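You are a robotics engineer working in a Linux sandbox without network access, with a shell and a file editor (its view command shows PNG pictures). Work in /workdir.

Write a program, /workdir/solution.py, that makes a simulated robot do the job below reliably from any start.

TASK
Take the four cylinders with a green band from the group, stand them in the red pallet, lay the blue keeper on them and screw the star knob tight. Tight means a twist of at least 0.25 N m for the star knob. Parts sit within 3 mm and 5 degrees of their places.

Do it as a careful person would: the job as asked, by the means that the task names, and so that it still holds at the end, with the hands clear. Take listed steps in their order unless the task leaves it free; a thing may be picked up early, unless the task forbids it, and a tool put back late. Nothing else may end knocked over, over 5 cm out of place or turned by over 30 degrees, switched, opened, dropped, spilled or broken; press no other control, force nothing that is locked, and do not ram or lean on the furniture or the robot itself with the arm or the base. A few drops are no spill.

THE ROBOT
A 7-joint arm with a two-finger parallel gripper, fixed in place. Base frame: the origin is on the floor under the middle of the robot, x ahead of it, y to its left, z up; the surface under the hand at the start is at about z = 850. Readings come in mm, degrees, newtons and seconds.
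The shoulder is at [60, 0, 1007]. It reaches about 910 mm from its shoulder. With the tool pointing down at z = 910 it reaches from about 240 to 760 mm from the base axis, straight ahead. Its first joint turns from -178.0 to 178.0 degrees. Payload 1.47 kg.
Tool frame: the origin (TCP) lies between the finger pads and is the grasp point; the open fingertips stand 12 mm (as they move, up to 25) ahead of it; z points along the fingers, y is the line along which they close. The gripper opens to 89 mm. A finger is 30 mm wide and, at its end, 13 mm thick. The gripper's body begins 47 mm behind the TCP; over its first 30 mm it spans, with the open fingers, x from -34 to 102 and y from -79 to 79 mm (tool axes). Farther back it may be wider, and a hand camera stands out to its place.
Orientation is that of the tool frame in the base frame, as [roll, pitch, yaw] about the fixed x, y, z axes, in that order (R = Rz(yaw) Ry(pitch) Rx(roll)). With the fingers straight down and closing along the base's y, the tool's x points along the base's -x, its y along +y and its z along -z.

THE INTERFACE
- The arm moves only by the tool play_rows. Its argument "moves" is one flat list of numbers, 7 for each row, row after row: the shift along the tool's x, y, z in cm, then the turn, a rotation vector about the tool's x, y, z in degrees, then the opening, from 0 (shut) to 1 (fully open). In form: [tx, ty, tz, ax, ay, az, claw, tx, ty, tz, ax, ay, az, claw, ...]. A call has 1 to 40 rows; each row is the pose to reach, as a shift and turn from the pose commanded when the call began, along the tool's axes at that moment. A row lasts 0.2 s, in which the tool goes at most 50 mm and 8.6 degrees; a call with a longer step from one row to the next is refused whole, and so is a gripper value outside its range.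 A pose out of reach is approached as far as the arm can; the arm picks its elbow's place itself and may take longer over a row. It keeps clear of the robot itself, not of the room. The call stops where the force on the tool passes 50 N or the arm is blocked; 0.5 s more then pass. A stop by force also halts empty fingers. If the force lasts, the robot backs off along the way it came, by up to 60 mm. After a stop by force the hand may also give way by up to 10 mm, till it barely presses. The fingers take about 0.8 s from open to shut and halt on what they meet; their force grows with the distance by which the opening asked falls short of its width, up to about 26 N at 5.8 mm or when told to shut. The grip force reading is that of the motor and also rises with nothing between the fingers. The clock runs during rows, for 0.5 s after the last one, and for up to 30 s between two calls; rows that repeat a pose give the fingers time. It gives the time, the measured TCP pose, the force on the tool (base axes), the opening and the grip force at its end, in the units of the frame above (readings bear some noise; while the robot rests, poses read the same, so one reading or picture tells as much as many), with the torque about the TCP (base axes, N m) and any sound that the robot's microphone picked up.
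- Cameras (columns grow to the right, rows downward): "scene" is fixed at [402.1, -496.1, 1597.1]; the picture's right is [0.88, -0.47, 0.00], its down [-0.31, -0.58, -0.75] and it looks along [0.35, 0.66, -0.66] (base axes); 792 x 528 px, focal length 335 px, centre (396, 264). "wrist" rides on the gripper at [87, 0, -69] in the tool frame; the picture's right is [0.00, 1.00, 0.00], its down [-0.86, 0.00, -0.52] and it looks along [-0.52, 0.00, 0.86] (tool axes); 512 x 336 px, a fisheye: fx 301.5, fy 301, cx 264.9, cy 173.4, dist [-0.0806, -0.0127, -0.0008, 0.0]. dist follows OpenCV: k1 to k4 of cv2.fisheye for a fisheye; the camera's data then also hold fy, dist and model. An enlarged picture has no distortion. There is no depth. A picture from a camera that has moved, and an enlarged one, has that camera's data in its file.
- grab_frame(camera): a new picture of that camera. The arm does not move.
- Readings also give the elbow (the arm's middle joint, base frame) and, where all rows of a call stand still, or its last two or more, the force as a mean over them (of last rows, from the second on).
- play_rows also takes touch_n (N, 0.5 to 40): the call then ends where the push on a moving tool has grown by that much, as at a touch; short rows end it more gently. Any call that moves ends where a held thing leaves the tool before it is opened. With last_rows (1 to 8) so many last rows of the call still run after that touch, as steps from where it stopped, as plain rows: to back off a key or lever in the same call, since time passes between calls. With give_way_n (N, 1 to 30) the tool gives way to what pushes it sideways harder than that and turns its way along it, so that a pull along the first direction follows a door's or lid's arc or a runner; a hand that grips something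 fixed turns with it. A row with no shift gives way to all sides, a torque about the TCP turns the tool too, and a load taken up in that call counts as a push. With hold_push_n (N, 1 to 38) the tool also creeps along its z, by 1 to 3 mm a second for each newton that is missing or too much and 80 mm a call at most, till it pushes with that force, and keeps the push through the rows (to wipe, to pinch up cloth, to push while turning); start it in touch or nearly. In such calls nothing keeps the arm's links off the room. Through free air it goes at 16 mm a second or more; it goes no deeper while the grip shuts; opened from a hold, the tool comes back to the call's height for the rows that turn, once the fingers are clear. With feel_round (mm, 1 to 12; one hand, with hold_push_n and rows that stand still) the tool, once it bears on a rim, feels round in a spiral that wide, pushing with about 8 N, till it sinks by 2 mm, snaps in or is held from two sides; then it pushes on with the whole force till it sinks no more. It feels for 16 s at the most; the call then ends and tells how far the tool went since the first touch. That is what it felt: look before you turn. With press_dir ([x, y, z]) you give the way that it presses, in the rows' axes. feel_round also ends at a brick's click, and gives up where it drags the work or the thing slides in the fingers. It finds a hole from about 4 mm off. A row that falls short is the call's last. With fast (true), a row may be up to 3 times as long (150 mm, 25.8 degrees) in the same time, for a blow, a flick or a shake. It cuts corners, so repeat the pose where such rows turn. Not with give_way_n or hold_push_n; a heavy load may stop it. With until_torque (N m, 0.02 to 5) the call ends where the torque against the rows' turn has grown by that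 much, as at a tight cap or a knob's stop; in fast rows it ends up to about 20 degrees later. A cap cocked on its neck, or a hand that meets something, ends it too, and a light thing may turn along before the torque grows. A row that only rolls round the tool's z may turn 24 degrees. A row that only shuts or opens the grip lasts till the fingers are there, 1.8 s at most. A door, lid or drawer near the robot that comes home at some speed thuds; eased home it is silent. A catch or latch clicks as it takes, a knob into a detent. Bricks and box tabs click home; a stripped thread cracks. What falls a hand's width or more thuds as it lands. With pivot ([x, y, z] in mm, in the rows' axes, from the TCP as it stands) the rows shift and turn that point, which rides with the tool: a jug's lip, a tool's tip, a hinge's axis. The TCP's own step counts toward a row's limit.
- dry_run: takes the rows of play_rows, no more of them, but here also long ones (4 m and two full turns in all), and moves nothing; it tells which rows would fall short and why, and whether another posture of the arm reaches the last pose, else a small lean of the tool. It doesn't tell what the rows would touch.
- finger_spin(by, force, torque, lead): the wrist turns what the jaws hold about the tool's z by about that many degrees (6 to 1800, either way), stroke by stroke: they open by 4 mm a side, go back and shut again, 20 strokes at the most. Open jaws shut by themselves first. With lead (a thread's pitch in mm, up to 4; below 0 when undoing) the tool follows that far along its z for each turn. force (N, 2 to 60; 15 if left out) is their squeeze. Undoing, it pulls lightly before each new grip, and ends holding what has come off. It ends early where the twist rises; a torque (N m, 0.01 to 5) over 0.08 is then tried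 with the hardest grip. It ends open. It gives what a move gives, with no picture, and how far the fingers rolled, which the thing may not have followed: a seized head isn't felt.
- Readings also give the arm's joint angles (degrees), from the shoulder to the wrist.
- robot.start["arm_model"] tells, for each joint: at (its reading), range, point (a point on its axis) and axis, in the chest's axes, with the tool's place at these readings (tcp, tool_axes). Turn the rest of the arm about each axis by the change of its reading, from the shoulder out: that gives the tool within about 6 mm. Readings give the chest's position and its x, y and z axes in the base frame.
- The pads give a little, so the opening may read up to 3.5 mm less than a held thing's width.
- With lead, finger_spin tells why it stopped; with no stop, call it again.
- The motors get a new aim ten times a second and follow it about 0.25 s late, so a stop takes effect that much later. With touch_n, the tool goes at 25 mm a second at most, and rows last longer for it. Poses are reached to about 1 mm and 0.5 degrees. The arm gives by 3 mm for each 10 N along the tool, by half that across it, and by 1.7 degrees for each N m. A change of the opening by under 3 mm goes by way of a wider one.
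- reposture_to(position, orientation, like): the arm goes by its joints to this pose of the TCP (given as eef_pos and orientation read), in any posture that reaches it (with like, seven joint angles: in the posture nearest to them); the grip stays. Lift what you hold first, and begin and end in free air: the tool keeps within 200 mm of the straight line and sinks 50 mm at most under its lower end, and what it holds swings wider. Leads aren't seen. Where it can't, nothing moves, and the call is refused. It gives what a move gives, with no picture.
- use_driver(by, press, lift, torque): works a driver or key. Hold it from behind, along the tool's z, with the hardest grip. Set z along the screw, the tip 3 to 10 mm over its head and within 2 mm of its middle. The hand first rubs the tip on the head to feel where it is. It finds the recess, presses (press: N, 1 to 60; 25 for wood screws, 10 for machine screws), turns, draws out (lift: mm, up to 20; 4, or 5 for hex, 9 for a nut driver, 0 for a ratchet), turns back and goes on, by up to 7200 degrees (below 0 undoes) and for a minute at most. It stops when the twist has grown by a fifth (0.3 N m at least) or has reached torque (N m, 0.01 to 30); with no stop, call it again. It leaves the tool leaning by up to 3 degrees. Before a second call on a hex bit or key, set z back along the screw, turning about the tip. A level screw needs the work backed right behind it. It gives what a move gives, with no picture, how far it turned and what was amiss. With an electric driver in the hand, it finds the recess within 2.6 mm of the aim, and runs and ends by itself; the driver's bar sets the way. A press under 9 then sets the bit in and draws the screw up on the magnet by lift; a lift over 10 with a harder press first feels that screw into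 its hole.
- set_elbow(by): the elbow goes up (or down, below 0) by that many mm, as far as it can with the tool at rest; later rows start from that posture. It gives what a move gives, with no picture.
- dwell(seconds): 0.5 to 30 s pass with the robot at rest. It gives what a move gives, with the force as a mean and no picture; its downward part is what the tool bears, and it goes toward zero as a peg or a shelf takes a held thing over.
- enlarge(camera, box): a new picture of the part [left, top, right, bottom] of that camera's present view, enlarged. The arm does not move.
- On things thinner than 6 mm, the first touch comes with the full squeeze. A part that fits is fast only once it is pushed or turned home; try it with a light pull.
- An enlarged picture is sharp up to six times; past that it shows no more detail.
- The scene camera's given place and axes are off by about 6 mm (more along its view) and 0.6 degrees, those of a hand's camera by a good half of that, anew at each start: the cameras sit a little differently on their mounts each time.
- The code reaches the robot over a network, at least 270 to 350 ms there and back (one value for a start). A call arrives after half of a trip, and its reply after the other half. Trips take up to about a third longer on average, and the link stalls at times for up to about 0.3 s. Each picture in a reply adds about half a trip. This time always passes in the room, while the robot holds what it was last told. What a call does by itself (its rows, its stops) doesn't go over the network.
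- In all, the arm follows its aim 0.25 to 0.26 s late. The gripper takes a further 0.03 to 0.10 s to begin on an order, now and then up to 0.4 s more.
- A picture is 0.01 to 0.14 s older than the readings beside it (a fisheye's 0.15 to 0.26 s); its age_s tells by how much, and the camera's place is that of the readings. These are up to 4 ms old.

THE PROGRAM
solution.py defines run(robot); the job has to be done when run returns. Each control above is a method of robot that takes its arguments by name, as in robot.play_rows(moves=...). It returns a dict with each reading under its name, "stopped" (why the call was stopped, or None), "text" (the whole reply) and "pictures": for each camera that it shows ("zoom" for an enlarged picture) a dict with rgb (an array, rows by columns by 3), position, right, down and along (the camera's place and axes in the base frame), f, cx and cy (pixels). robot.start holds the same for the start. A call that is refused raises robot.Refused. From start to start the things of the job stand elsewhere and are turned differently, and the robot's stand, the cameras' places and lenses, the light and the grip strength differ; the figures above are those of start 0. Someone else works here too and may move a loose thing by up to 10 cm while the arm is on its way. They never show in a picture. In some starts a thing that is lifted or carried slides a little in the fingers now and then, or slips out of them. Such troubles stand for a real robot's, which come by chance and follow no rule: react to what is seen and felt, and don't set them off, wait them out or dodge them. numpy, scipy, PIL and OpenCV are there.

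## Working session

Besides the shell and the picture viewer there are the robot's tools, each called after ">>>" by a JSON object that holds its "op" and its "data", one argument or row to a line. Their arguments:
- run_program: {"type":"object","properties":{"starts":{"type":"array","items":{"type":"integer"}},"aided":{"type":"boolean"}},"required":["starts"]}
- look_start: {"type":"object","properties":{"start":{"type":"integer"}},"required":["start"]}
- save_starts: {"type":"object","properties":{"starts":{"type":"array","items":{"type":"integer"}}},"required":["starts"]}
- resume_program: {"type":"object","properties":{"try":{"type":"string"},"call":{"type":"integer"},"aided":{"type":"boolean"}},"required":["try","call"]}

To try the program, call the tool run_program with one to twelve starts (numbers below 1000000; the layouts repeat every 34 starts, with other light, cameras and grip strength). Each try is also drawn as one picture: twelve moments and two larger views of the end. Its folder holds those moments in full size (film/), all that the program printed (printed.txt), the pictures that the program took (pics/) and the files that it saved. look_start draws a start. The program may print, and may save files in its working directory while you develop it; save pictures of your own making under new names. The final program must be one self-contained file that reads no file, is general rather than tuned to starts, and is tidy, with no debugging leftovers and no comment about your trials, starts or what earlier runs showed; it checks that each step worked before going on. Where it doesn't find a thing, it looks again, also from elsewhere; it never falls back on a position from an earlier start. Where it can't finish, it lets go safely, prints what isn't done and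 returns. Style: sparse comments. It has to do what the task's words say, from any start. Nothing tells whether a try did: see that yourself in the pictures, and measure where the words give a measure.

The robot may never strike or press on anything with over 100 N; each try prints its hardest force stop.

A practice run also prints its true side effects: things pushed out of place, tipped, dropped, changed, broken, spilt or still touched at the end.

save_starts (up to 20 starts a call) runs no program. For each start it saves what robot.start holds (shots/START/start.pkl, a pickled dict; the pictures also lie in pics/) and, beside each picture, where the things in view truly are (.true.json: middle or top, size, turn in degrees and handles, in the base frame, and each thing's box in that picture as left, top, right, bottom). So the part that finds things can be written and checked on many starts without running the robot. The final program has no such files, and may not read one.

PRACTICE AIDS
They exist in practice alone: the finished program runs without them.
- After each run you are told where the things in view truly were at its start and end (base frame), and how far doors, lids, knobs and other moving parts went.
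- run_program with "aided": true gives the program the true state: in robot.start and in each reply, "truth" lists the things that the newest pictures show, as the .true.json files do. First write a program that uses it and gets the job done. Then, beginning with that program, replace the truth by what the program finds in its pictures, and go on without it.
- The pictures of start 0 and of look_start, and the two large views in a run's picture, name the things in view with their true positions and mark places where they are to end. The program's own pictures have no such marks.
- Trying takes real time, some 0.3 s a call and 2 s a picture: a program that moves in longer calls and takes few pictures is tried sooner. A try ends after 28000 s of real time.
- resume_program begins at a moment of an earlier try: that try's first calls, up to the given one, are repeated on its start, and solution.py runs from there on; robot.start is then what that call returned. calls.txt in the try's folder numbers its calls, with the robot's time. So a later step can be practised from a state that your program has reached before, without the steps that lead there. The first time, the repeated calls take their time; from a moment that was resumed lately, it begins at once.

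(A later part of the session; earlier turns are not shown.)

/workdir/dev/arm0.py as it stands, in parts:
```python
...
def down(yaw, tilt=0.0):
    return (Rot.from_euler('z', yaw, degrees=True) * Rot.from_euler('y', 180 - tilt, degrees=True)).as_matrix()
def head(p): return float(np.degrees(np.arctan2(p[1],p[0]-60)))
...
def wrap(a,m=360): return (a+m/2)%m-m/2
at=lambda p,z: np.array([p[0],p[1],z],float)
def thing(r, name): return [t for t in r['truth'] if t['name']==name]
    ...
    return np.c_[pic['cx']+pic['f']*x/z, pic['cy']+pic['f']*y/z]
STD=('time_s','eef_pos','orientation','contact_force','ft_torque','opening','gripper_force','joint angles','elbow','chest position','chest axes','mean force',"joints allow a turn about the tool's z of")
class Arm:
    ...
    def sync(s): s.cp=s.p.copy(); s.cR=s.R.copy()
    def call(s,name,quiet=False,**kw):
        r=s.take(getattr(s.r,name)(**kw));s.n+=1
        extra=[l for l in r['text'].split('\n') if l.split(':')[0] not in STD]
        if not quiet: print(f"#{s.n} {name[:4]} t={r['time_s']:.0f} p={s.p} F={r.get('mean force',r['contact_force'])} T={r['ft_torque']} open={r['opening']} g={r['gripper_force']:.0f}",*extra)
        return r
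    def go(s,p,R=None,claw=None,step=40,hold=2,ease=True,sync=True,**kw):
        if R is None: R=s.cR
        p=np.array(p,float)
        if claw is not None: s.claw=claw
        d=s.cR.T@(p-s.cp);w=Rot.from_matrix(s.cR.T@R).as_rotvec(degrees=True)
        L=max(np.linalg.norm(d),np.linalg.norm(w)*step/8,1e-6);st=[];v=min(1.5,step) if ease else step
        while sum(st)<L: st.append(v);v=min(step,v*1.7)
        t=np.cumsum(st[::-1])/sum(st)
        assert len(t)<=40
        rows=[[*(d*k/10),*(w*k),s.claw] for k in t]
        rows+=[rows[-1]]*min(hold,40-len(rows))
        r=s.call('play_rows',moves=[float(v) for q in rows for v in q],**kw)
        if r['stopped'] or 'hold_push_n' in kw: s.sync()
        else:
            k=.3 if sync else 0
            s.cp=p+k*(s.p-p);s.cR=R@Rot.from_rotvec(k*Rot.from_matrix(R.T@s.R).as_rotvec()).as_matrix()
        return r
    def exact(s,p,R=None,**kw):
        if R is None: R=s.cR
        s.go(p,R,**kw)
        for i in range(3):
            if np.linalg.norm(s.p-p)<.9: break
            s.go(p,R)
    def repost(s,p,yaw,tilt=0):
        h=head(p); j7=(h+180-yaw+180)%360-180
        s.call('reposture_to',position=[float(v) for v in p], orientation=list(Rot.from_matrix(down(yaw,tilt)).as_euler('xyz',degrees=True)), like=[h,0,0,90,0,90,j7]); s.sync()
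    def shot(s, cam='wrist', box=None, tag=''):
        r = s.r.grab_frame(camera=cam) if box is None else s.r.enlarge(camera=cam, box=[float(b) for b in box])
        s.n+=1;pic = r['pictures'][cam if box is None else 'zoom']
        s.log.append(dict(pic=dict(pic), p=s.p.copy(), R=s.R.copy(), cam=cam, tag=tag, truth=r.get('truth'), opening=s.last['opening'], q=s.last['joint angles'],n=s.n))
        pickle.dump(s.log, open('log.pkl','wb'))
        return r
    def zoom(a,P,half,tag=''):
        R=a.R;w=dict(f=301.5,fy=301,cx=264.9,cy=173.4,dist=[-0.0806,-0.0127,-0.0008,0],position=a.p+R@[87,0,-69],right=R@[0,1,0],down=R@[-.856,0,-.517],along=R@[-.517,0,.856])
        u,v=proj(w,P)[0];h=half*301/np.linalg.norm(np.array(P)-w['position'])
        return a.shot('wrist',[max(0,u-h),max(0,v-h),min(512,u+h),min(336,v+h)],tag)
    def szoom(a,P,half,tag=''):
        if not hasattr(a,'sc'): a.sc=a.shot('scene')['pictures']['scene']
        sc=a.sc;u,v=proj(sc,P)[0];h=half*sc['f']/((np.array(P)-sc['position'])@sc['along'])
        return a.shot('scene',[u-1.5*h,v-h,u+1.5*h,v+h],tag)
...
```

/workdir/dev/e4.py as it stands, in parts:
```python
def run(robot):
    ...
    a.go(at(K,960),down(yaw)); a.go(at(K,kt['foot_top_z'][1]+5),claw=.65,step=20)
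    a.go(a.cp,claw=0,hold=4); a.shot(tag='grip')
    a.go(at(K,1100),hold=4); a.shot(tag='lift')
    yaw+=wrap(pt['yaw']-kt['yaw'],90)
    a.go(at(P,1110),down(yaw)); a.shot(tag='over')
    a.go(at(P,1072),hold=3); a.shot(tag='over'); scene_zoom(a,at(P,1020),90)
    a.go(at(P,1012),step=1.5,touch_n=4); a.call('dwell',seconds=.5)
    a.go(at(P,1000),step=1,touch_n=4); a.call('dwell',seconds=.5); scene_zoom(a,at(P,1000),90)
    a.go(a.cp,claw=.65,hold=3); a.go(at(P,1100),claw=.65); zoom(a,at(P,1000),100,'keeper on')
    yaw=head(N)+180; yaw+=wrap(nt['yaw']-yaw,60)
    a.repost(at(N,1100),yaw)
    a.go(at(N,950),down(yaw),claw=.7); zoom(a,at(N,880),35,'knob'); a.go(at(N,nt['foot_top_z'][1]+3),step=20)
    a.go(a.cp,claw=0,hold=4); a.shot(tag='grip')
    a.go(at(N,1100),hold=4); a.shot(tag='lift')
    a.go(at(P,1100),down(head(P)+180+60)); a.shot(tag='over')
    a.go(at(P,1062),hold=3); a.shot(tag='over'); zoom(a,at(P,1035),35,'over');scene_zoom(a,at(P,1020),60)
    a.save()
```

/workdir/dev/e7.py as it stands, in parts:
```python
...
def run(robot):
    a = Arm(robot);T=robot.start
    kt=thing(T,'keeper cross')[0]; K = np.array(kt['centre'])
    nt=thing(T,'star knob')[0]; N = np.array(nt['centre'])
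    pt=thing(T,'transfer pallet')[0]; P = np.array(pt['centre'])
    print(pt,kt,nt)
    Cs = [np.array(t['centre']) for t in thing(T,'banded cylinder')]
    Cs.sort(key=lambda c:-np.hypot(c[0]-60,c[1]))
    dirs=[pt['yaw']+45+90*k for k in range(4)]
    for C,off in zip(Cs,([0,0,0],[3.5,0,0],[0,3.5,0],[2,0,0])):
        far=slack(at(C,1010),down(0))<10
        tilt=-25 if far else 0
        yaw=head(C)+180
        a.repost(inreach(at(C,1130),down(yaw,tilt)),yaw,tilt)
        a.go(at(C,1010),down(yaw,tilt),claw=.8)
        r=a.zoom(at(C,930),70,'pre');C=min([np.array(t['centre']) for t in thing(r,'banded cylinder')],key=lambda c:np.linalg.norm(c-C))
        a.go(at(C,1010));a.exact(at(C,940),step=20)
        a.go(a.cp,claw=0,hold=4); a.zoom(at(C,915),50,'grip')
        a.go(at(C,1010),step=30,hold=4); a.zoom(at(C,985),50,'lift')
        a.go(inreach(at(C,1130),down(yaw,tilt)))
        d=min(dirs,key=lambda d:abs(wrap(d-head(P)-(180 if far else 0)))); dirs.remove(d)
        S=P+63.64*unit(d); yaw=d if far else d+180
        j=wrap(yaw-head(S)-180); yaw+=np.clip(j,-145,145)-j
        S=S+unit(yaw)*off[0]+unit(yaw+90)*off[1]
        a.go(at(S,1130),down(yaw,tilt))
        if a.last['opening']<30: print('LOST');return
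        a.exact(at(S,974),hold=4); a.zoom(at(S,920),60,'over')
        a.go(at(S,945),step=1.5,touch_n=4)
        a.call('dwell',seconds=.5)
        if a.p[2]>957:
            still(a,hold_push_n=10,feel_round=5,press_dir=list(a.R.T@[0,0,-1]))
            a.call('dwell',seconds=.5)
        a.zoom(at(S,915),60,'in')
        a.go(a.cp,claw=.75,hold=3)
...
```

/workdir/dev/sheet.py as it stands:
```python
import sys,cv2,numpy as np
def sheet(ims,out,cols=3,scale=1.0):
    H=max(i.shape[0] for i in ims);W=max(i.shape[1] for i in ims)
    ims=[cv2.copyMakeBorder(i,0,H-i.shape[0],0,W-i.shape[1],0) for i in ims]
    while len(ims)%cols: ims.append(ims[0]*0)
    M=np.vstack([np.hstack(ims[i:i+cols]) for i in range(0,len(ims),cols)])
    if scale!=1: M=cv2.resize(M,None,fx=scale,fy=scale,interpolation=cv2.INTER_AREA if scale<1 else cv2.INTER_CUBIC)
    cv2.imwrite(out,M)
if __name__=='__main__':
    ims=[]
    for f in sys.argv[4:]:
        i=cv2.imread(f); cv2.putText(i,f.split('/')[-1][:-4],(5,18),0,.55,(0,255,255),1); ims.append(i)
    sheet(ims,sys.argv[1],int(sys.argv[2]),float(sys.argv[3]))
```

>>> {"op": "run_program", "data": {
  "starts": [1],
  "aided": true
}}

```text
start 1: the program ran to its end; ended at 25 s after 12 calls; force stops 0; side effects: none; picture: runs/011_start1/film.png
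truly, at the start (base frame, mm): transfer pallet middle [193.0, 303.0, 936.0], turned 124.0 degrees; banded cylinder middle [199.0, 616.0, 909.0], turned 163.0 degrees; banded cylinder middle [308.0, 452.0, 909.0], turned 119.0 degrees; banded cylinder middle [549.0, 353.0, 909.0], turned -140.0 degrees; banded cylinder middle [387.0, 568.0, 909.0], turned 128.0 degrees; keeper cross middle [468.0, 29.0, 873.0], turned 78.0 degrees; star knob middle [587.0, 293.0, 865.0], turned -169.0 degrees; black cylinder middle [490.0, 443.0, 909.0], turned 66.0 degrees; black cylinder middle [488.0, 517.0, 909.0], turned 29.0 degrees
truly, at the end (base frame, mm): transfer pallet middle [193.0, 303.0, 936.0], turned 124.0 degrees; banded cylinder middle [199.0, 616.0, 909.0], turned 163.0 degrees; banded cylinder middle [308.0, 452.0, 909.0], turned 119.0 degrees; banded cylinder middle [549.0, 353.0, 909.0], turned -140.0 degrees; banded cylinder middle [354.0, 513.0, 909.0], turned 128.0 degrees; keeper cross middle [468.0, 29.0, 873.0], turned 78.0 degrees; star knob middle [587.0, 293.0, 865.0], turned -169.0 degrees; black cylinder middle [490.0, 443.0, 909.0], turned 66.0 degrees; black cylinder middle [488.0, 517.0, 909.0], turned 29.0 degrees; black cylinder middle [484.0, 590.0, 909.0], turned -8.0 degrees; black cylinder middle [564.0, 443.0, 909.0], turned 103.0 degrees; black cylinder middle [560.0, 517.0, 909.0], turned 140.0 degrees
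{'name': 'transfer pallet', 'centre': [193.0, 303.0, 936.0], 'size': [180.0, 180.0, 172.0], 'yaw': 124.0, 'tilt': 0, 'foot_top_z': [850.0, 1022.0]} {'name': 'keeper cross', 'centre': [468.0, 29.0, 873.0], 'size': [132.0, 132.0, 40.0], 'yaw': 78.0, 'tilt': 3, 'foot_top_z': [850.0, 896.0]} {'name': 'star knob', 'centre': [587.0, 293.0, 865.0], 'size': [44.0, 39.0, 30.0], 'yaw': -169.0, 'tilt': 0, 'foot_top_z': [850.0, 880.0]}
#1 repo t=3 p=[ 352.88  506.95 1130.52] F=[0.5, -0.4, -0.7] T=[0.02, 0.02, 0.01] open=88.8 g=0
#2 play t=6 p=[ 386.84  568.   1009.78] F=[0.03, 0.15, -0.46] T=[-0.02, -0.01, 0.03] open=70.9 g=0
#4 play t=8 p=[ 386.84  568.   1009.78] F=[0.07, -0.1, 0.1] T=[0.0, 0.0, 0.02] open=70.9 g=0
#5 play t=11 p=[386.72 569.45 940.29] F=[-0.12, -0.12, 0.43] T=[0.0, 0.02, -0.01] open=70.9 g=0
#6 play t=12 p=[386.32 568.54 940.19] F=[-0.32, -0.11, 0.13] T=[-0.01, -0.01, -0.04] open=70.9 g=0
#7 play t=15 p=[385.99 569.07 940.27] F=[0.61, -0.53, 0.08] T=[-0.07, -0.03, 0.01] open=46.6 g=28
#9 play t=18 p=[ 387.57  568.54 1009.51] F=[-0.12, 0.06, -6.46] T=[0.02, 0.0, 0.01] open=46.6 g=28
#11 play t=22 p=[ 352.13  506.31 1130.53] F=[0.22, -0.18, -0.06] T=[0.01, 0.03, 0.02] open=0.0 g=22 heard: thud stopped in row 11: the held thing left the tool; the commanded pose is now the measured one
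#12 play t=25 p=[ 205.04  365.54 1130.3 ] F=[-0.09, 0.17, 0.05] T=[-0.03, 0.0, 0.01] open=0.0 g=23
LOST
```

```bash
cd /workdir && python - <<'EOF'
s=open('dev/e7.py').read()
s=s.replace("""    for C,off in zip(Cs,([0,0,0],[3.5,0,0],[0,3.5,0],[2,0,0])):
""","""    offs=[[0,0,0],[3.5,0,0],[0,3.5,0],[2,0,0]]
    while dirs:
        off=offs[4-len(dirs)]
        a.repost(np.array([350,350,1200.]),50+180)
        r=a.shot('scene');Cs=[np.array(t['centre']) for t in thing(r,'banded cylinder')+thing(a.shot(),'banded cylinder') if np.linalg.norm((t['centre']-P)[:2])>100]
        C=max(Cs,key=lambda c:np.hypot(c[0]-60,c[1]))
        if C[2]<900: print('lying');return
""").replace("; dirs.remove(d)","").replace("print('LOST');return","print('LOST');a.go(a.cp,claw=1);continue\n        dirs.remove(d)")
open('dev/e7.py','w').write(s)
EOF
cat dev/arm0.py dev/e7.py > solution.py
```

```text
(no output)
```

>>> {"op": "run_program", "data": {
  "starts": [1],
  "aided": true
}}

```text
start 1: the program ran to its end; ended at 331 s after 152 calls; force stops 0; side effects: pal keeper is still touched; picture: runs/012_start1/film.png
truly, at the start (base frame, mm): transfer pallet middle [193.0, 303.0, 936.0], turned 124.0 degrees; banded cylinder middle [199.0, 616.0, 909.0], turned 163.0 degrees; banded cylinder middle [308.0, 452.0, 909.0], turned 119.0 degrees; banded cylinder middle [549.0, 353.0, 909.0], turned -140.0 degrees; banded cylinder middle [387.0, 568.0, 909.0], turned 128.0 degrees; keeper cross middle [468.0, 29.0, 873.0], turned 78.0 degrees; star knob middle [587.0, 293.0, 865.0], turned -169.0 degrees; black cylinder middle [490.0, 443.0, 909.0], turned 66.0 degrees; black cylinder middle [488.0, 517.0, 909.0], turned 29.0 degrees
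truly, at the end (base frame, mm): transfer pallet middle [193.0, 303.0, 936.0], turned 124.0 degrees; banded cylinder middle [205.0, 365.0, 921.0], turned 166.0 degrees; banded cylinder middle [130.0, 315.0, 921.0], turned -134.0 degrees; banded cylinder middle [255.0, 290.0, 921.0], turned 178.0 degrees; banded cylinder middle [181.0, 241.0, 921.0], turned 109.0 degrees; keeper cross middle [193.0, 303.0, 988.0], turned 124.0 degrees; star knob middle [587.0, 293.0, 865.0], turned -169.0 degrees; black cylinder middle [490.0, 443.0, 909.0], turned 66.0 degrees; black cylinder middle [488.0, 517.0, 909.0], turned 29.0 degrees; keeper tray middle [489.0, 121.0, 857.0], turned -34.0 degrees; black cylinder middle [564.0, 443.0, 909.0], turned 103.0 degrees; black cylinder middle [481.0, 590.0, 909.0], turned -34.0 degrees; black cylinder middle [560.0, 517.0, 909.0], turned 140.0 degrees
=[-0.06, 0.0, -0.01] open=45.4 g=28
#122 play t=257 p=[132.2  314.66 973.3 ] F=[-1.46, -0.01, -3.81] T=[-0.02, 0.02, -0.01] open=45.4 g=28
#124 play t=261 p=[132.66 314.95 960.1 ] F=[1.4, 0.3, -5.2] T=[0.0, 0.01, -0.01] open=45.4 g=28 stopped in row 13: the force on the tool changed by as much as was asked; the commanded pose now lies on the row's line, as far along as the tool got
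#125 dwel t=262 p=[132.52 315.09 960.12] F=[-0.11, -0.06, -6.48] T=[-0.01, -0.01, 0.02] open=45.4 g=28
#126 play t=280 p=[133.08 310.62 960.45] F=[-1.24, 0.16, 1.56] T=[0.6, -0.3, -0.01] open=45.4 g=28 the tool went since the first touch: [1.1, -4.9, 0.4]
#127 dwel t=281 p=[132.77 310.53 960.38] F=[2.44, 8.63, -0.42] T=[0.62, -0.28, 0.01] open=45.4 g=28
#129 play t=284 p=[132.41 310.35 959.8 ] F=[-0.11, -0.16, -0.65] T=[0.02, 0.01, 0.0] open=66.5 g=0
#130 play t=288 p=[ 132.87  314.25 1124.57] F=[0.16, 0.27, -0.23] T=[-0.01, 0.01, -0.02] open=66.5 g=0
[[205.0, 365.0, 921.0], [130.0, 315.0, 921.0], [255.0, 290.0, 921.0], [181.0, 241.0, 921.0]]
#132 repo t=292 p=[ 467.45   28.24 1099.65] F=[0.0, 0.5, 0.3] T=[-0.02, -0.01, 0.01] open=66.5 g=0
#134 play t=295 p=[468.26  28.76 958.87] F=[0.02, 0.02, -0.17] T=[0.0, -0.01, -0.02] open=57.5 g=0
#135 play t=298 p=[468.34  29.88 902.26] F=[-0.24, 0.15, -0.14] T=[0.0, 0.04, -0.05] open=57.5 g=0
#136 play t=299 p=[469.37  29.32 901.64] F=[-0.24, 0.07, 0.33] T=[-0.03, 0.02, 0.01] open=57.5 g=0
#137 play t=301 p=[468.47  28.26 901.14] F=[0.19, -0.08, 0.06] T=[0.01, 0.01, -0.02] open=57.5 g=0
#138 play t=303 p=[468.61  28.47 901.94] F=[0.15, -0.36, 0.11] T=[0.0, 0.03, 0.02] open=32.0 g=28
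#140 play t=308 p=[ 468.14   30.48 1099.39] F=[-0.14, -0.14, -2.26] T=[-0.02, 0.02, -0.01] open=32.0 g=28
#142 play t=312 p=[ 193.68  304.63 1098.79] F=[0.18, 0.18, -2.94] T=[0.0, 0.02, -0.03] open=32.0 g=28
#144 play t=316 p=[ 193.09  303.53 1064.12] F=[0.17, 0.01, -2.7] T=[-0.01, -0.01, -0.02] open=32.0 g=27
#145 play t=317 p=[ 193.09  303.53 1064.12] F=[0.04, -0.03, -2.58] T=[0.0, -0.04, 0.02] open=32.0 g=28
#146 play t=319 p=[ 192.48  303.1  1065.35] F=[0.0, 0.21, -2.85] T=[0.02, -0.01, 0.01] open=32.0 g=28
#150 play t=329 p=[ 192.6   303.68 1017.59] F=[0.4, -0.2, -3.1] T=[0.02, 0.04, 0.0] open=32.0 g=28 stopped in row 35: the force on the tool changed by as much as was asked; the commanded pose now lies on the row's line, as far along as the tool got
#151 dwel t=330 p=[ 192.67  303.64 1017.52] F=[0.19, -0.27, -2.45] T=[-0.01, 0.03, -0.02] open=32.0 g=28
```

```bash
cd /workdir && cut -c1-175 runs/012_start1/printed.txt | sed 's/play //; s/stopped in row/STOP/' | sed -n 10,110p
```

```text
#12 t=20 p=[415.79 603.29 956.6 ] F=[-2.03, -3.37, 15.9] T=[-0.36, -0.63, -0.07] open=0.1 g=19
#14 t=22 p=[415.26 602.78 957.28] F=[-2.6, -3.7, 18.3] T=[-0.31, -0.56, -0.19] open=0.1 g=19 out of reach, approached as far as the arm can: row 1 (row 1: the arm is stre
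#16 t=26 p=[ 352.76  492.11 1079.13] F=[0.01, 0.13, 0.36] T=[0.04, 0.05, 0.03] open=0.1 g=19
#17 t=30 p=[ 200.83  353.14 1096.11] F=[0.24, 0.12, 0.06] T=[0.02, -0.02, -0.02] open=0.1 g=19
LOST
#18 t=32 p=[ 201.    353.24 1096.64] F=[0.15, 0.06, 0.05] T=[0.0, 0.02, 0.02] open=88.7 g=0
#19 repo t=34 p=[ 350.73  349.16 1200.21] F=[0.5, -0.2, 0.7] T=[0.0, 0.0, -0.01] open=88.7 g=0
#22 repo t=37 p=[ 430.19  619.47 1131.  ] F=[-0.7, 0.0, 0.8] T=[0.0, 0.0, 0.01] open=88.7 g=0
#23 t=41 p=[ 432.54  629.99 1010.  ] F=[0.08, -0.06, -0.04] T=[0.01, 0.01, 0.01] open=71.5 g=0
#25 t=43 p=[ 432.28  629.89 1008.53] F=[-0.11, 0.23, -0.14] T=[0.03, 0.03, 0.02] open=71.5 g=0
#26 t=46 p=[434.65 632.23 955.68] F=[-0.79, -0.28, 14.79] T=[-0.48, -0.21, 0.01] open=78.9 g=20
#27 t=48 p=[435.45 631.44 954.2 ] F=[-0.05, 0.09, 18.2] T=[-0.55, -0.35, -0.06] open=78.2 g=19
#28 t=50 p=[436.6  630.82 954.75] F=[1.19, -0.8, 22.05] T=[-0.72, -0.54, -0.01] open=78.2 g=20
#29 t=52 p=[436.95 628.28 952.89] F=[0.93, -1.73, 24.79] T=[-0.95, -0.65, -0.11] open=78.2 g=20
#30 t=59 p=[436.84 628.35 952.87] F=[1.01, -2.36, 24.72] T=[-1.01, -0.7, -0.1] open=78.2 g=19
#32 t=62 p=[429.8  629.4  993.78] F=[-2.4, 1.63, 3.86] T=[0.13, 0.11, 0.02] open=8.5 g=28
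#34 t=65 p=[ 433.22  620.82 1085.88] F=[-0.3, -0.2, 0.3] T=[0.01, -0.04, -0.01] open=0.0 g=23 STOP 5: the held thing left the tool; the commanded pose is now th
#35 t=69 p=[ 182.48  240.05 1131.34] F=[0.36, 0.22, 0.12] T=[-0.03, 0.04, 0.01] open=0.0 g=23
LOST
#36 t=72 p=[ 182.6   240.14 1131.25] F=[-0.11, -0.08, -0.13] T=[-0.01, -0.01, -0.02] open=88.9 g=0
#37 repo t=74 p=[ 349.64  350.28 1200.68] F=[-0.3, 0.0, 0.0] T=[-0.02, 0.02, 0.0] open=88.9 g=0
#40 repo t=77 p=[ 398.6   637.98 1128.91] F=[0.6, -0.3, -0.2] T=[0.02, 0.02, -0.03] open=88.9 g=0
#41 t=80 p=[ 401.73  644.43 1010.66] F=[-0.06, -0.07, 0.03] T=[-0.01, 0.0, 0.01] open=70.9 g=0
#43 t=82 p=[ 400.98  643.56 1010.8 ] F=[0.18, -0.2, -0.05] T=[0.0, -0.02, 0.0] open=70.9 g=0
#44 t=85 p=[401.3  644.4  941.39] F=[-0.06, 0.05, 0.23] T=[0.01, -0.01, -0.03] open=70.9 g=0
#45 t=86 p=[401.16 644.16 941.51] F=[0.2, 0.21, 0.24] T=[-0.02, 0.0, 0.02] open=70.9 g=0
#46 t=88 p=[400.71 642.93 940.73] F=[0.19, 0.02, 0.19] T=[0.02, 0.02, 0.0] open=70.9 g=0
#47 t=90 p=[400.77 642.94 940.68] F=[-0.06, -0.07, -0.05] T=[0.02, 0.05, -0.04] open=46.0 g=28
#49 t=94 p=[ 401.42  643.76 1009.52] F=[0.14, 0.06, -6.33] T=[-0.03, 0.01, -0.01] open=46.0 g=28
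#51 t=97 p=[ 398.16  638.35 1129.87] F=[-0.36, -0.01, -6.25] T=[0.03, -0.02, 0.02] open=46.0 g=28
#52 t=102 p=[ 180.7   241.18 1129.29] F=[-0.21, 0.07, -6.05] T=[-0.01, -0.01, 0.01] open=46.0 g=27
#53 t=105 p=[180.32 240.55 973.7 ] F=[0.04, -0.04, -6.3] T=[0.0, 0.01, -0.01] open=46.0 g=28
#55 t=110 p=[180.39 240.03 952.91] F=[-0.4, -0.4, -5.4] T=[-0.01, -0.02, -0.02] open=46.0 g=28 STOP 17: the force on the tool changed by as much as was asked; t
#56 dwel t=112 p=[180.65 240.53 952.99] F=[0.18, 0.23, -6.37] T=[0.02, 0.0, 0.01] open=46.0 g=28
#58 t=114 p=[180.6  240.54 952.97] F=[-0.17, -0.07, -0.74] T=[-0.01, 0.03, 0.01] open=66.9 g=0
#59 t=118 p=[ 181.32  241.43 1130.81] F=[0.12, -0.03, -0.42] T=[-0.01, 0.01, 0.02] open=66.9 g=0
[[199.0, 616.0, 909.0], [308.0, 452.0, 909.0], [549.0, 353.0, 909.0], [181.0, 241.0, 921.0]]
#61 repo t=120 p=[ 350.02  350.4  1200.16] F=[-0.7, -0.1, 0.7] T=[0.01, 0.04, 0.02] open=66.9 g=0
#64 repo t=124 p=[ 190.22  571.83 1130.69] F=[0.2, -0.3, -0.1] T=[0.0, -0.03, 0.03] open=66.9 g=0
#65 t=128 p=[ 198.22  616.44 1009.35] F=[-0.14, -0.06, 0.1] T=[0.0, -0.01, 0.04] open=70.9 g=0
#67 t=130 p=[ 198.07  616.25 1008.63] F=[0.01, -0.07, 0.14] T=[0.03, -0.01, -0.02] open=70.9 g=0
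#68 t=133 p=[198.76 616.3  940.31] F=[0.12, -0.01, -0.4] T=[0.01, 0.01, 0.02] open=70.9 g=0
#69 t=135 p=[199.01 616.27 940.26] F=[0.16, -0.04, 0.14] T=[-0.09, -0.09, 0.03] open=46.5 g=28
#71 t=139 p=[ 199.25  616.3  1008.99] F=[-0.22, -0.17, -6.19] T=[0.02, 0.02, 0.01] open=46.5 g=28
#73 t=143 p=[ 189.05  571.77 1129.96] F=[0.11, 0.28, -6.26] T=[0.0, -0.01, -0.03] open=46.5 g=28
#74 t=146 p=[ 202.75  362.34 1129.77] F=[-0.1, -0.28, -6.33] T=[0.01, 0.0, 0.01] open=46.5 g=28
#75 t=150 p=[204.62 362.8  973.73] F=[-0.07, 0.09, -6.17] T=[0.01, -0.01, 0.01] open=46.5 g=28
#77 t=152 p=[205.17 362.69 968.37] F=[0.7, 1.0, -6.6] T=[0.0, 0.03, -0.03] open=46.5 g=28 STOP 6: the force on the tool changed by as much as was asked; the com
#78 dwel t=154 p=[204.19 361.75 968.32] F=[-0.02, 0.1, -6.23] T=[-0.01, 0.02, -0.03] open=46.5 g=28
#79 t=172 p=[202.69 357.62 953.65] F=[-0.72, 0.86, 1.32] T=[-0.01, -0.24, 0.06] open=46.5 g=28 the tool went since the first touch: [-2.1, -6.1, 2.2]
#80 dwel t=174 p=[202.77 357.55 953.59] F=[2.78, 1.46, 2.55] T=[-0.02, -0.25, 0.04] open=46.5 g=28
#82 t=177 p=[203.15 357.4  954.12] F=[0.1, 0.05, -0.34] T=[0.02, -0.01, 0.02] open=67.1 g=0
#83 t=180 p=[ 205.16  361.11 1124.81] F=[0.03, 0.31, 0.08] T=[0.0, -0.04, 0.01] open=67.1 g=0
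[[205.0, 365.0, 921.0], [308.0, 452.0, 909.0], [549.0, 353.0, 909.0], [181.0, 241.0, 921.0]]
#85 repo t=184 p=[ 348.55  350.14 1199.33] F=[-0.1, -0.6, 0.4] T=[0.02, -0.05, 0.0] open=67.1 g=0
#88 repo t=186 p=[ 536.23  343.6  1128.7 ] F=[0.0, 0.0, 0.1] T=[0.04, 0.01, 0.02] open=67.1 g=0
#89 t=190 p=[ 549.61  353.27 1011.23] F=[-0.11, -0.03, -0.1] T=[0.03, 0.01, -0.01] open=71.2 g=0
#91 t=192 p=[ 549.62  353.27 1010.17] F=[-0.2, -0.05, -0.05] T=[-0.02, 0.01, -0.02] open=71.2 g=0
#92 t=195 p=[549.36 352.66 940.63] F=[-0.33, -0.13, 0.16] T=[0.02, 0.0, -0.04] open=71.2 g=0
#93 t=197 p=[549.57 353.14 941.3 ] F=[-1.19, 0.44, 0.09] T=[-0.01, -0.01, -0.02] open=46.3 g=28
#95 t=201 p=[ 549.36  353.24 1010.83] F=[0.09, 0.08, -6.18] T=[0.0, 0.01, 0.02] open=46.3 g=28
#97 t=204 p=[ 536.38  343.99 1129.78] F=[-0.02, -0.31, -5.78] T=[-0.01, 0.02, -0.02] open=46.3 g=28
#98 t=208 p=[ 254.15  288.09 1128.42] F=[0.03, -0.26, -6.39] T=[-0.05, -0.01, -0.01] open=46.1 g=27
#99 t=212 p=[254.51 287.27 973.31] F=[-0.05, -0.07, -6.46] T=[-0.02, -0.02, -0.03] open=46.1 g=27
#101 t=216 p=[255.36 287.95 956.29] F=[0.8, 2.7, -5.6] T=[0.16, -0.08, 0.01] open=46.1 g=26 STOP 14: the force on the tool changed by as much as was asked; the 
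#102 dwel t=218 p=[255.46 288.09 956.29] F=[1.48, 2.03, -6.43] T=[0.15, -0.08, 0.0] open=46.1 g=26
#104 t=220 p=[255.41 288.05 955.62] F=[0.12, 0.3, -0.86] T=[0.06, 0.01, -0.02] open=66.9 g=0
#105 t=224 p=[ 255.52  287.18 1129.18] F=[0.07, 0.07, -0.21] T=[0.0, -0.04, 0.01] open=66.9 g=0
[[205.0, 365.0, 921.0], [308.0, 452.0, 909.0], [255.0, 290.0, 921.0], [181.0, 241.0, 921.0]]
#107 repo t=226 p=[ 350.8   350.91 1199.79] F=[0.4, 1.0, 0.6] T=[-0.02, -0.01, 0.0] open=66.9 g=0
#110 repo t=229 p=[ 307.51  452.39 1129.21] F=[0.3, -0.6, 0.5] T=[0.01, 0.03, 0.02] open=66.9 g=0
#111 t=232 p=[ 308.46  453.09 1011.32] F=[0.09, 0.06, -0.24] T=[0.02, 0.0, 0.0] open=70.9 g=0
#113 t=234 p=[ 307.26  452.44 1010.24] F=[0.0, 0.09, -0.2] T=[0.0, -0.01, 0.0] open=70.9 g=0
#114 t=237 p=[309.24 452.32 940.07] F=[0.03, 0.33, 0.35] T=[0.02, -0.01, -0.01] open=70.9 g=0
#115 t=239 p=[308.66 451.46 939.75] F=[-0.04, -0.05, 0.22] T=[0.02, 0.03, -0.01] open=70.9 g=0
#116 t=241 p=[307.95 451.97 939.7 ] F=[0.11, 0.16, -0.12] T=[0.0, -0.07, 0.07] open=45.4 g=28
#118 t=245 p=[ 306.8   451.13 1009.07] F=[-0.27, -0.16, -6.21] T=[-0.02, -0.01, -0.02] open=45.4 g=28
#120 t=248 p=[ 307.98  452.5  1130.12] F=[0.04, 0.16, -6.2] T=[0.02, -0.02, 0.0] open=45.4 g=28
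#121 t=253 p=[ 132.29  315.44 1129.84] F=[0.05, 0.19, -6.29] T=[-0.06, 0.0, -0.01] open=45.4 g=28
#122 t=257 p=[132.2  314.66 973.3 ] F=[-1.46, -0.01, -3.81] T=[-0.02, 0.02, -0.01] open=45.4 g=28
#124 t=261 p=[132.66 314.95 960.1 ] F=[1.4, 0.3, -5.2] T=[0.0, 0.01, -0.01] open=45.4 g=28 STOP 13: the force on the tool changed by as much as was asked; the c
#125 dwel t=262 p=[132.52 315.09 960.12] F=[-0.11, -0.06, -6.48] T=[-0.01, -0.01, 0.02] open=45.4 g=28
#126 t=280 p=[133.08 310.62 960.45] F=[-1.24, 0.16, 1.56] T=[0.6, -0.3, -0.01] open=45.4 g=28 the tool went since the first touch: [1.1, -4.9, 0.4]
#127 dwel t=281 p=[132.77 310.53 960.38] F=[2.44, 8.63, -0.42] T=[0.62, -0.28, 0.01] open=45.4 g=28
#129 t=284 p=[132.41 310.35 959.8 ] F=[-0.11, -0.16, -0.65] T=[0.02, 0.01, 0.0] open=66.5 g=0
#130 t=288 p=[ 132.87  314.25 1124.57] F=[0.16, 0.27, -0.23] T=[-0.01, 0.01, -0.02] open=66.5 g=0
[[205.0, 365.0, 921.0], [130.0, 315.0, 921.0], [255.0, 290.0, 921.0], [181.0, 241.0, 921.0]]
#132 repo t=292 p=[ 467.45   28.24 1099.65] F=[0.0, 0.5, 0.3] T=[-0.02, -0.01, 0.01] open=66.5 g=0
#134 t=295 p=[468.26  28.76 958.87] F=[0.02, 0.02, -0.17] T=[0.0, -0.01, -0.02] open=57.5 g=0
#135 t=298 p=[468.34  29.88 902.26] F=[-0.24, 0.15, -0.14] T=[0.0, 0.04, -0.05] open=57.5 g=0
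#136 t=299 p=[469.37  29.32 901.64] F=[-0.24, 0.07, 0.33] T=[-0.03, 0.02, 0.01] open=57.5 g=0
#137 t=301 p=[468.47  28.26 901.14] F=[0.19, -0.08, 0.06] T=[0.01, 0.01, -0.02] open=57.5 g=0
#138 t=303 p=[468.61  28.47 901.94] F=[0.15, -0.36, 0.11] T=[0.0, 0.03, 0.02] open=32.0 g=28
#140 t=308 p=[ 468.14   30.48 1099.39] F=[-0.14, -0.14, -2.26] T=[-0.02, 0.02, -0.01] open=32.0 g=28
#142 t=312 p=[ 193.68  304.63 1098.79] F=[0.18, 0.18, -2.94] T=[0.0, 0.02, -0.03] open=32.0 g=28
#144 t=316 p=[ 193.09  303.53 1064.12] F=[0.17, 0.01, -2.7] T=[-0.01, -0.01, -0.02] open=32.0 g=27
#145 t=317 p=[ 193.09  303.53 1064.12] F=[0.04, -0.03, -2.58] T=[0.0, -0.04, 0.02] open=32.0 g=28
#146 t=319 p=[ 192.48  303.1  1065.35] F=[0.0, 0.21, -2.85] T=[0.02, -0.01, 0.01] open=32.0 g=28
#150 t=329 p=[ 192.6   303.68 1017.59] F=[0.4, -0.2, -3.1] T=[0.02, 0.04, 0.0] open=32.0 g=28 STOP 35: the force on the tool changed by as much as was asked; th
#151 dwel t=330 p=[ 192.67  303.64 1017.52] F=[0.19, -0.27, -2.45] T=[-0.01, 0.03, -0.02] open=32.0 g=28
```

View /workdir/runs/012_start1/film.png

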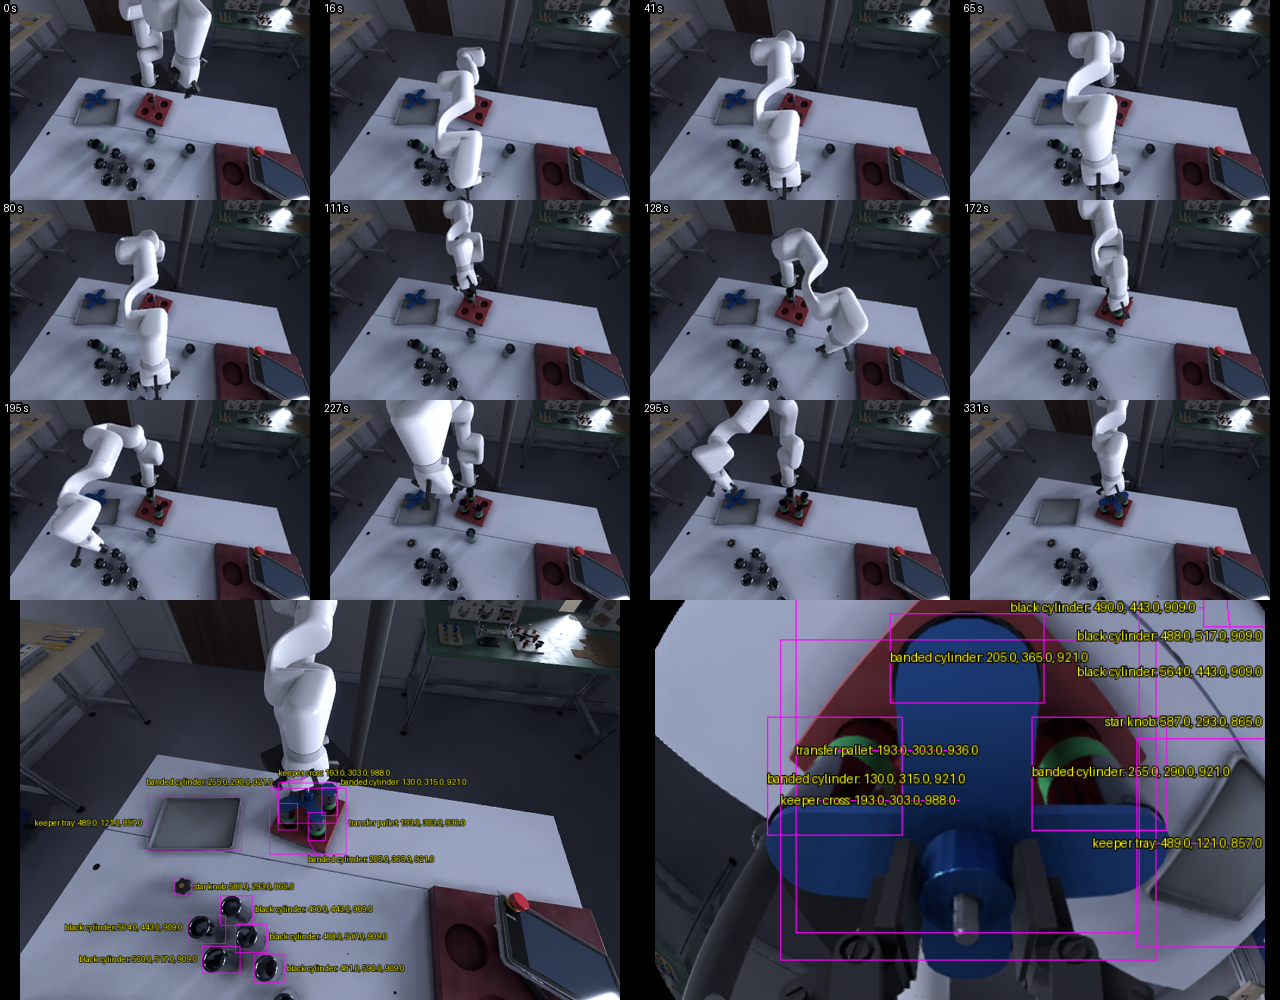

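```bash
cd /workdir && tail -4 runs/012_start1/calls.txt | cut -c1-200; head -12 runs/012_start1/printed.txt | cut -c1-200 | tail -10; cat > dev/e8.py <<'EOF'
def still(a,n=3,**kw):
    r=a.call('play_rows',moves=[0,0,0,0,0,0,a.claw]*n,**kw);a.sync();return r
def run(robot):
    print(list(robot.start))
    a = Arm(robot);P=np.array([193.,303,1000]);N=np.array([587.,293,865])
    a.go(a.cp,claw=.65,hold=3); a.go(at(P,1100),claw=.65); a.zoom(at(P,1000),100,'keeper on');a.zoom(at(P,1010),25,'keeper on')
    yaw=head(N)+180
    a.repost(at(N,1060),yaw)
    nt=thing(a.shot(),'star knob')[0];N=np.array(nt['centre']);yaw+=wrap(nt['yaw']-yaw,60)
    a.go(at(N,1020),down(yaw),claw=.7); a.zoom(at(N,880),35,'knob')
    a.go(at(N,950),down(yaw),claw=.7); a.zoom(at(N,880),35,'knob'); a.exact(at(N,nt['foot_top_z'][1]+3),step=20)
    a.go(a.cp,claw=0,hold=4); a.shot(tag='grip');a.zoom(a.p,35,'grip')
    a.go(at(N,1060),hold=4); a.shot(tag='lift');a.zoom(a.p,35,'lift')
    a.go(at(P,1090),down(head(P)+180)); a.shot(tag='over')
    a.exact(at(P,1062),hold=3); a.shot(tag='over'); a.zoom(at(P,1040),35,'over');a.szoom(at(P,1020),60)
    a.go(at(P,1040),step=1,touch_n=3); a.call('dwell',seconds=.5);a.szoom(at(P,1020),60)
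    for i in range(3):
        a.call('finger_spin',by=360,lead=1.25,torque=.4);print(a.last['orientation']);a.szoom(at(P,1020),60);print(thing(a.zoom(at(P,1030),35),'star knob'))
EOF
cat dev/arm0.py dev/e8.py > solution.py
```

```text
149 320.4 s enlarge
150 328.6 s play_rows
151 329.9 s dwell
152 330.4 s enlarge
#4 repo t=6 p=[ 352.01  507.29 1131.01] F=[-0.5, -0.2, 0.6] T=[0.01, 0.03, -0.02] open=88.8 g=0
#5 play t=9 p=[ 387.05  567.12 1009.12] F=[0.01, 0.08, -0.13] T=[0.01, 0.0, 0.0] open=71.0 g=0
#7 play t=11 p=[ 396.58  585.05 1009.34] F=[0.3, 0.2, 0.5] T=[0.02, 0.05, 0.04] open=71.0 g=0 out of reach, approached as far as the arm can: row 1 (row 1: the arm is stretched; short by 11.0 mm and 0
#8 play t=14 p=[407.18 594.67 938.77] F=[0.13, -0.05, 0.07] T=[0.02, -0.03, -0.01] open=71.0 g=0
#9 play t=16 p=[413.35 603.76 939.91] F=[-1.42, -0.31, 0.69] T=[0.02, -0.08, -0.01] open=71.0 g=0
#10 play t=17 p=[413.35 603.76 939.91] F=[-1.5, -0.5, 1.1] T=[0.0, -0.08, -0.02] open=71.0 g=0 out of reach, approached as far as the arm can: row 1 (row 1: the arm is stretched; short by 4.0 mm and 0
#11 play t=18 p=[413.87 603.78 939.14] F=[-0.4, -0.3, 0.2] T=[0.01, -0.06, -0.02] open=71.0 g=0 out of reach, approached as far as the arm can: row 1 (row 1: the arm is stretched; short by 5.0 mm and 
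#12 play t=20 p=[415.79 603.29 956.6 ] F=[-2.03, -3.37, 15.9] T=[-0.36, -0.63, -0.07] open=0.1 g=19
#14 play t=22 p=[415.26 602.78 957.28] F=[-2.6, -3.7, 18.3] T=[-0.31, -0.56, -0.19] open=0.1 g=19 out of reach, approached as far as the arm can: row 1 (row 1: the arm is stretched; short by 23.0 mm a
#16 play t=26 p=[ 352.76  492.11 1079.13] F=[0.01, 0.13, 0.36] T=[0.04, 0.05, 0.03] open=0.1 g=19
```

>>> {"op": "resume_program", "data": {
  "try": "012_start1",
  "call": 151,
  "aided": true
}}

```text
start 1: the program ran to its end; ended at 462 s after 38 calls; force stops 0; side effects: cylinder tipped; cylinder was pushed out of place; picture: runs/013_start1/film.png
truly, at the start (base frame, mm): transfer pallet middle [193.0, 303.0, 936.0], turned 124.0 degrees; banded cylinder middle [199.0, 616.0, 909.0], turned 163.0 degrees; banded cylinder middle [308.0, 452.0, 909.0], turned 119.0 degrees; banded cylinder middle [549.0, 353.0, 909.0], turned -140.0 degrees; banded cylinder middle [387.0, 568.0, 909.0], turned 128.0 degrees; keeper cross middle [468.0, 29.0, 873.0], turned 78.0 degrees; star knob middle [587.0, 293.0, 865.0], turned -169.0 degrees; black cylinder middle [490.0, 443.0, 909.0], turned 66.0 degrees; black cylinder middle [488.0, 517.0, 909.0], turned 29.0 degrees
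truly, at the end (base frame, mm): transfer pallet middle [193.0, 303.0, 936.0], turned 124.0 degrees; banded cylinder middle [204.0, 365.0, 921.0], turned 163.0 degrees; banded cylinder middle [130.0, 314.0, 921.0], turned -133.0 degrees; banded cylinder middle [255.0, 289.0, 921.0], turned 173.0 degrees; banded cylinder middle [449.0, 644.0, 909.0], turned 113.0 degrees; keeper cross middle [193.0, 302.0, 988.0], turned 125.0 degrees; star knob middle [193.0, 303.0, 1027.0], turned -115.0 degrees; black cylinder middle [490.0, 443.0, 909.0], turned 66.0 degrees; black cylinder middle [488.0, 517.0, 909.0], turned 29.0 degrees; black cylinder middle [419.0, 575.0, 873.0], turned -84.0 degrees; keeper tray middle [489.0, 121.0, 857.0], turned -34.0 degrees; black cylinder middle [564.0, 443.0, 909.0], turned 103.0 degrees
ition', 'chest axes', 'truth', 'pictures', 'arm_model']
#1 play t=328 p=[ 193.4   302.6  1021.55] F=[-0.03, 0.17, -0.34] T=[0.01, -0.05, -0.02] open=57.5 g=0
#2 play t=330 p=[ 193.44  304.08 1099.43] F=[-0.03, -0.06, -0.08] T=[0.01, 0.01, -0.02] open=57.5 g=0
#5 repo t=334 p=[ 588.48  292.79 1059.27] F=[0.1, 0.7, 0.0] T=[0.05, 0.02, 0.0] open=57.5 g=0
#7 play t=337 p=[ 586.86  292.79 1020.53] F=[-0.24, -0.08, -0.01] T=[0.0, 0.01, -0.02] open=62.3 g=0
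#9 play t=341 p=[586.2  292.68 949.62] F=[-0.09, 0.16, -0.03] T=[-0.01, 0.01, -0.03] open=62.3 g=0
#11 play t=344 p=[586.08 293.6  884.1 ] F=[0.51, 0.08, -0.14] T=[0.01, 0.0, -0.01] open=62.3 g=0
#12 play t=345 p=[586.04 293.44 884.23] F=[-0.05, 0.2, -0.03] T=[-0.01, 0.02, 0.0] open=62.3 g=0
#13 play t=347 p=[587.39 292.32 882.88] F=[-0.25, 0.04, 0.05] T=[0.01, 0.01, 0.0] open=62.3 g=0
#14 play t=349 p=[587.35 292.42 882.81] F=[-0.11, -0.15, -0.05] T=[0.0, 0.03, -0.01] open=39.2 g=28
#17 play t=354 p=[ 585.83  292.69 1060.62] F=[0.23, 0.05, -0.14] T=[0.01, 0.0, -0.01] open=39.2 g=27
#20 play t=359 p=[ 192.78  303.77 1087.63] F=[0.28, 0.16, -0.11] T=[0.01, 0.01, 0.0] open=39.2 g=28
#22 play t=362 p=[ 193.12  303.5  1061.26] F=[0.15, 0.17, -0.73] T=[-0.01, 0.01, 0.01] open=39.2 g=28
#27 play t=367 p=[ 192.25  303.32 1058.73] F=[-0.3, -0.7, 0.4] T=[-0.02, -0.01, 0.03] open=39.2 g=28 stopped in row 5: the force on the tool changed by as much as was asked; the commanded pose now lies on the row's line, as far along as the tool got
#28 dwel t=368 p=[ 192.13  303.28 1058.84] F=[-0.06, -0.63, -0.07] T=[-0.01, 0.01, 0.01] open=39.2 g=28
#30 fing t=398 p=[ 192.56  302.21 1057.6 ] F=[0.22, -0.05, 0.15] T=[0.01, -0.03, -0.02] open=58.3 g=0 fingers rolled: 360.0 strokes: 4
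[179.6, -0.5, 66.0]
[{'name': 'star knob', 'centre': [193.0, 303.0, 1030.0], 'size': [44.0, 39.0, 30.0], 'yaw': -114.0, 'tilt': 0, 'foot_top_z': [1015.0, 1045.0]}]
#33 fing t=429 p=[ 192.77  302.57 1056.95] F=[-0.27, 0.04, 0.06] T=[0.02, 0.02, -0.03] open=58.3 g=0 fingers rolled: 360.0 strokes: 4
[179.4, -0.7, 65.7]
[{'name': 'star knob', 'centre': [193.0, 303.0, 1028.0], 'size': [44.0, 39.0, 30.0], 'yaw': -114.0, 'tilt': 0, 'foot_top_z': [1013.0, 1043.0]}]
#36 fing t=460 p=[ 192.81  303.14 1056.3 ] F=[-0.04, -0.12, -0.18] T=[-0.01, -0.02, -0.01] open=58.3 g=0 fingers rolled: 360.0 strokes: 4
[179.4, -0.4, 65.5]
[{'name': 'star knob', 'centre': [193.0, 303.0, 1027.0], 'size': [44.0, 39.0, 30.0], 'yaw': -115.0, 'tilt': 0, 'foot_top_z': [1012.0, 1042.0]}]
```

```bash
cd /workdir && ls runs/013_start1/pics | grep png | tr '\n' ' '; tail -3 runs/013_start1/calls.txt; P=runs/013_start1/pics; python dev/sheet.py pics/a.png 4 0.75 $(python - <<'EOF'
import glob,cv2
print(*[f for f in sorted(glob.glob('/workdir/runs/013_start1/pics/*zoom.png')) if cv2.imread(f).shape[1]==512][-12:])
EOF
)
```

```text
187_zoom.png 188_zoom.png 190_wrist.png 192_zoom.png 194_zoom.png 200_wrist.png 201_zoom.png 203_wrist.png 204_zoom.png 206_wrist.png 209_wrist.png 210_zoom.png 211_scene.png 212_zoom.png 215_zoom.png 218_zoom.png 219_zoom.png 222_zoom.png 223_zoom.png 226_zoom.png 227_zoom.png 187 460.4 s finger_spin
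188 460.8 s enlarge
189 461.5 s enlarge
```

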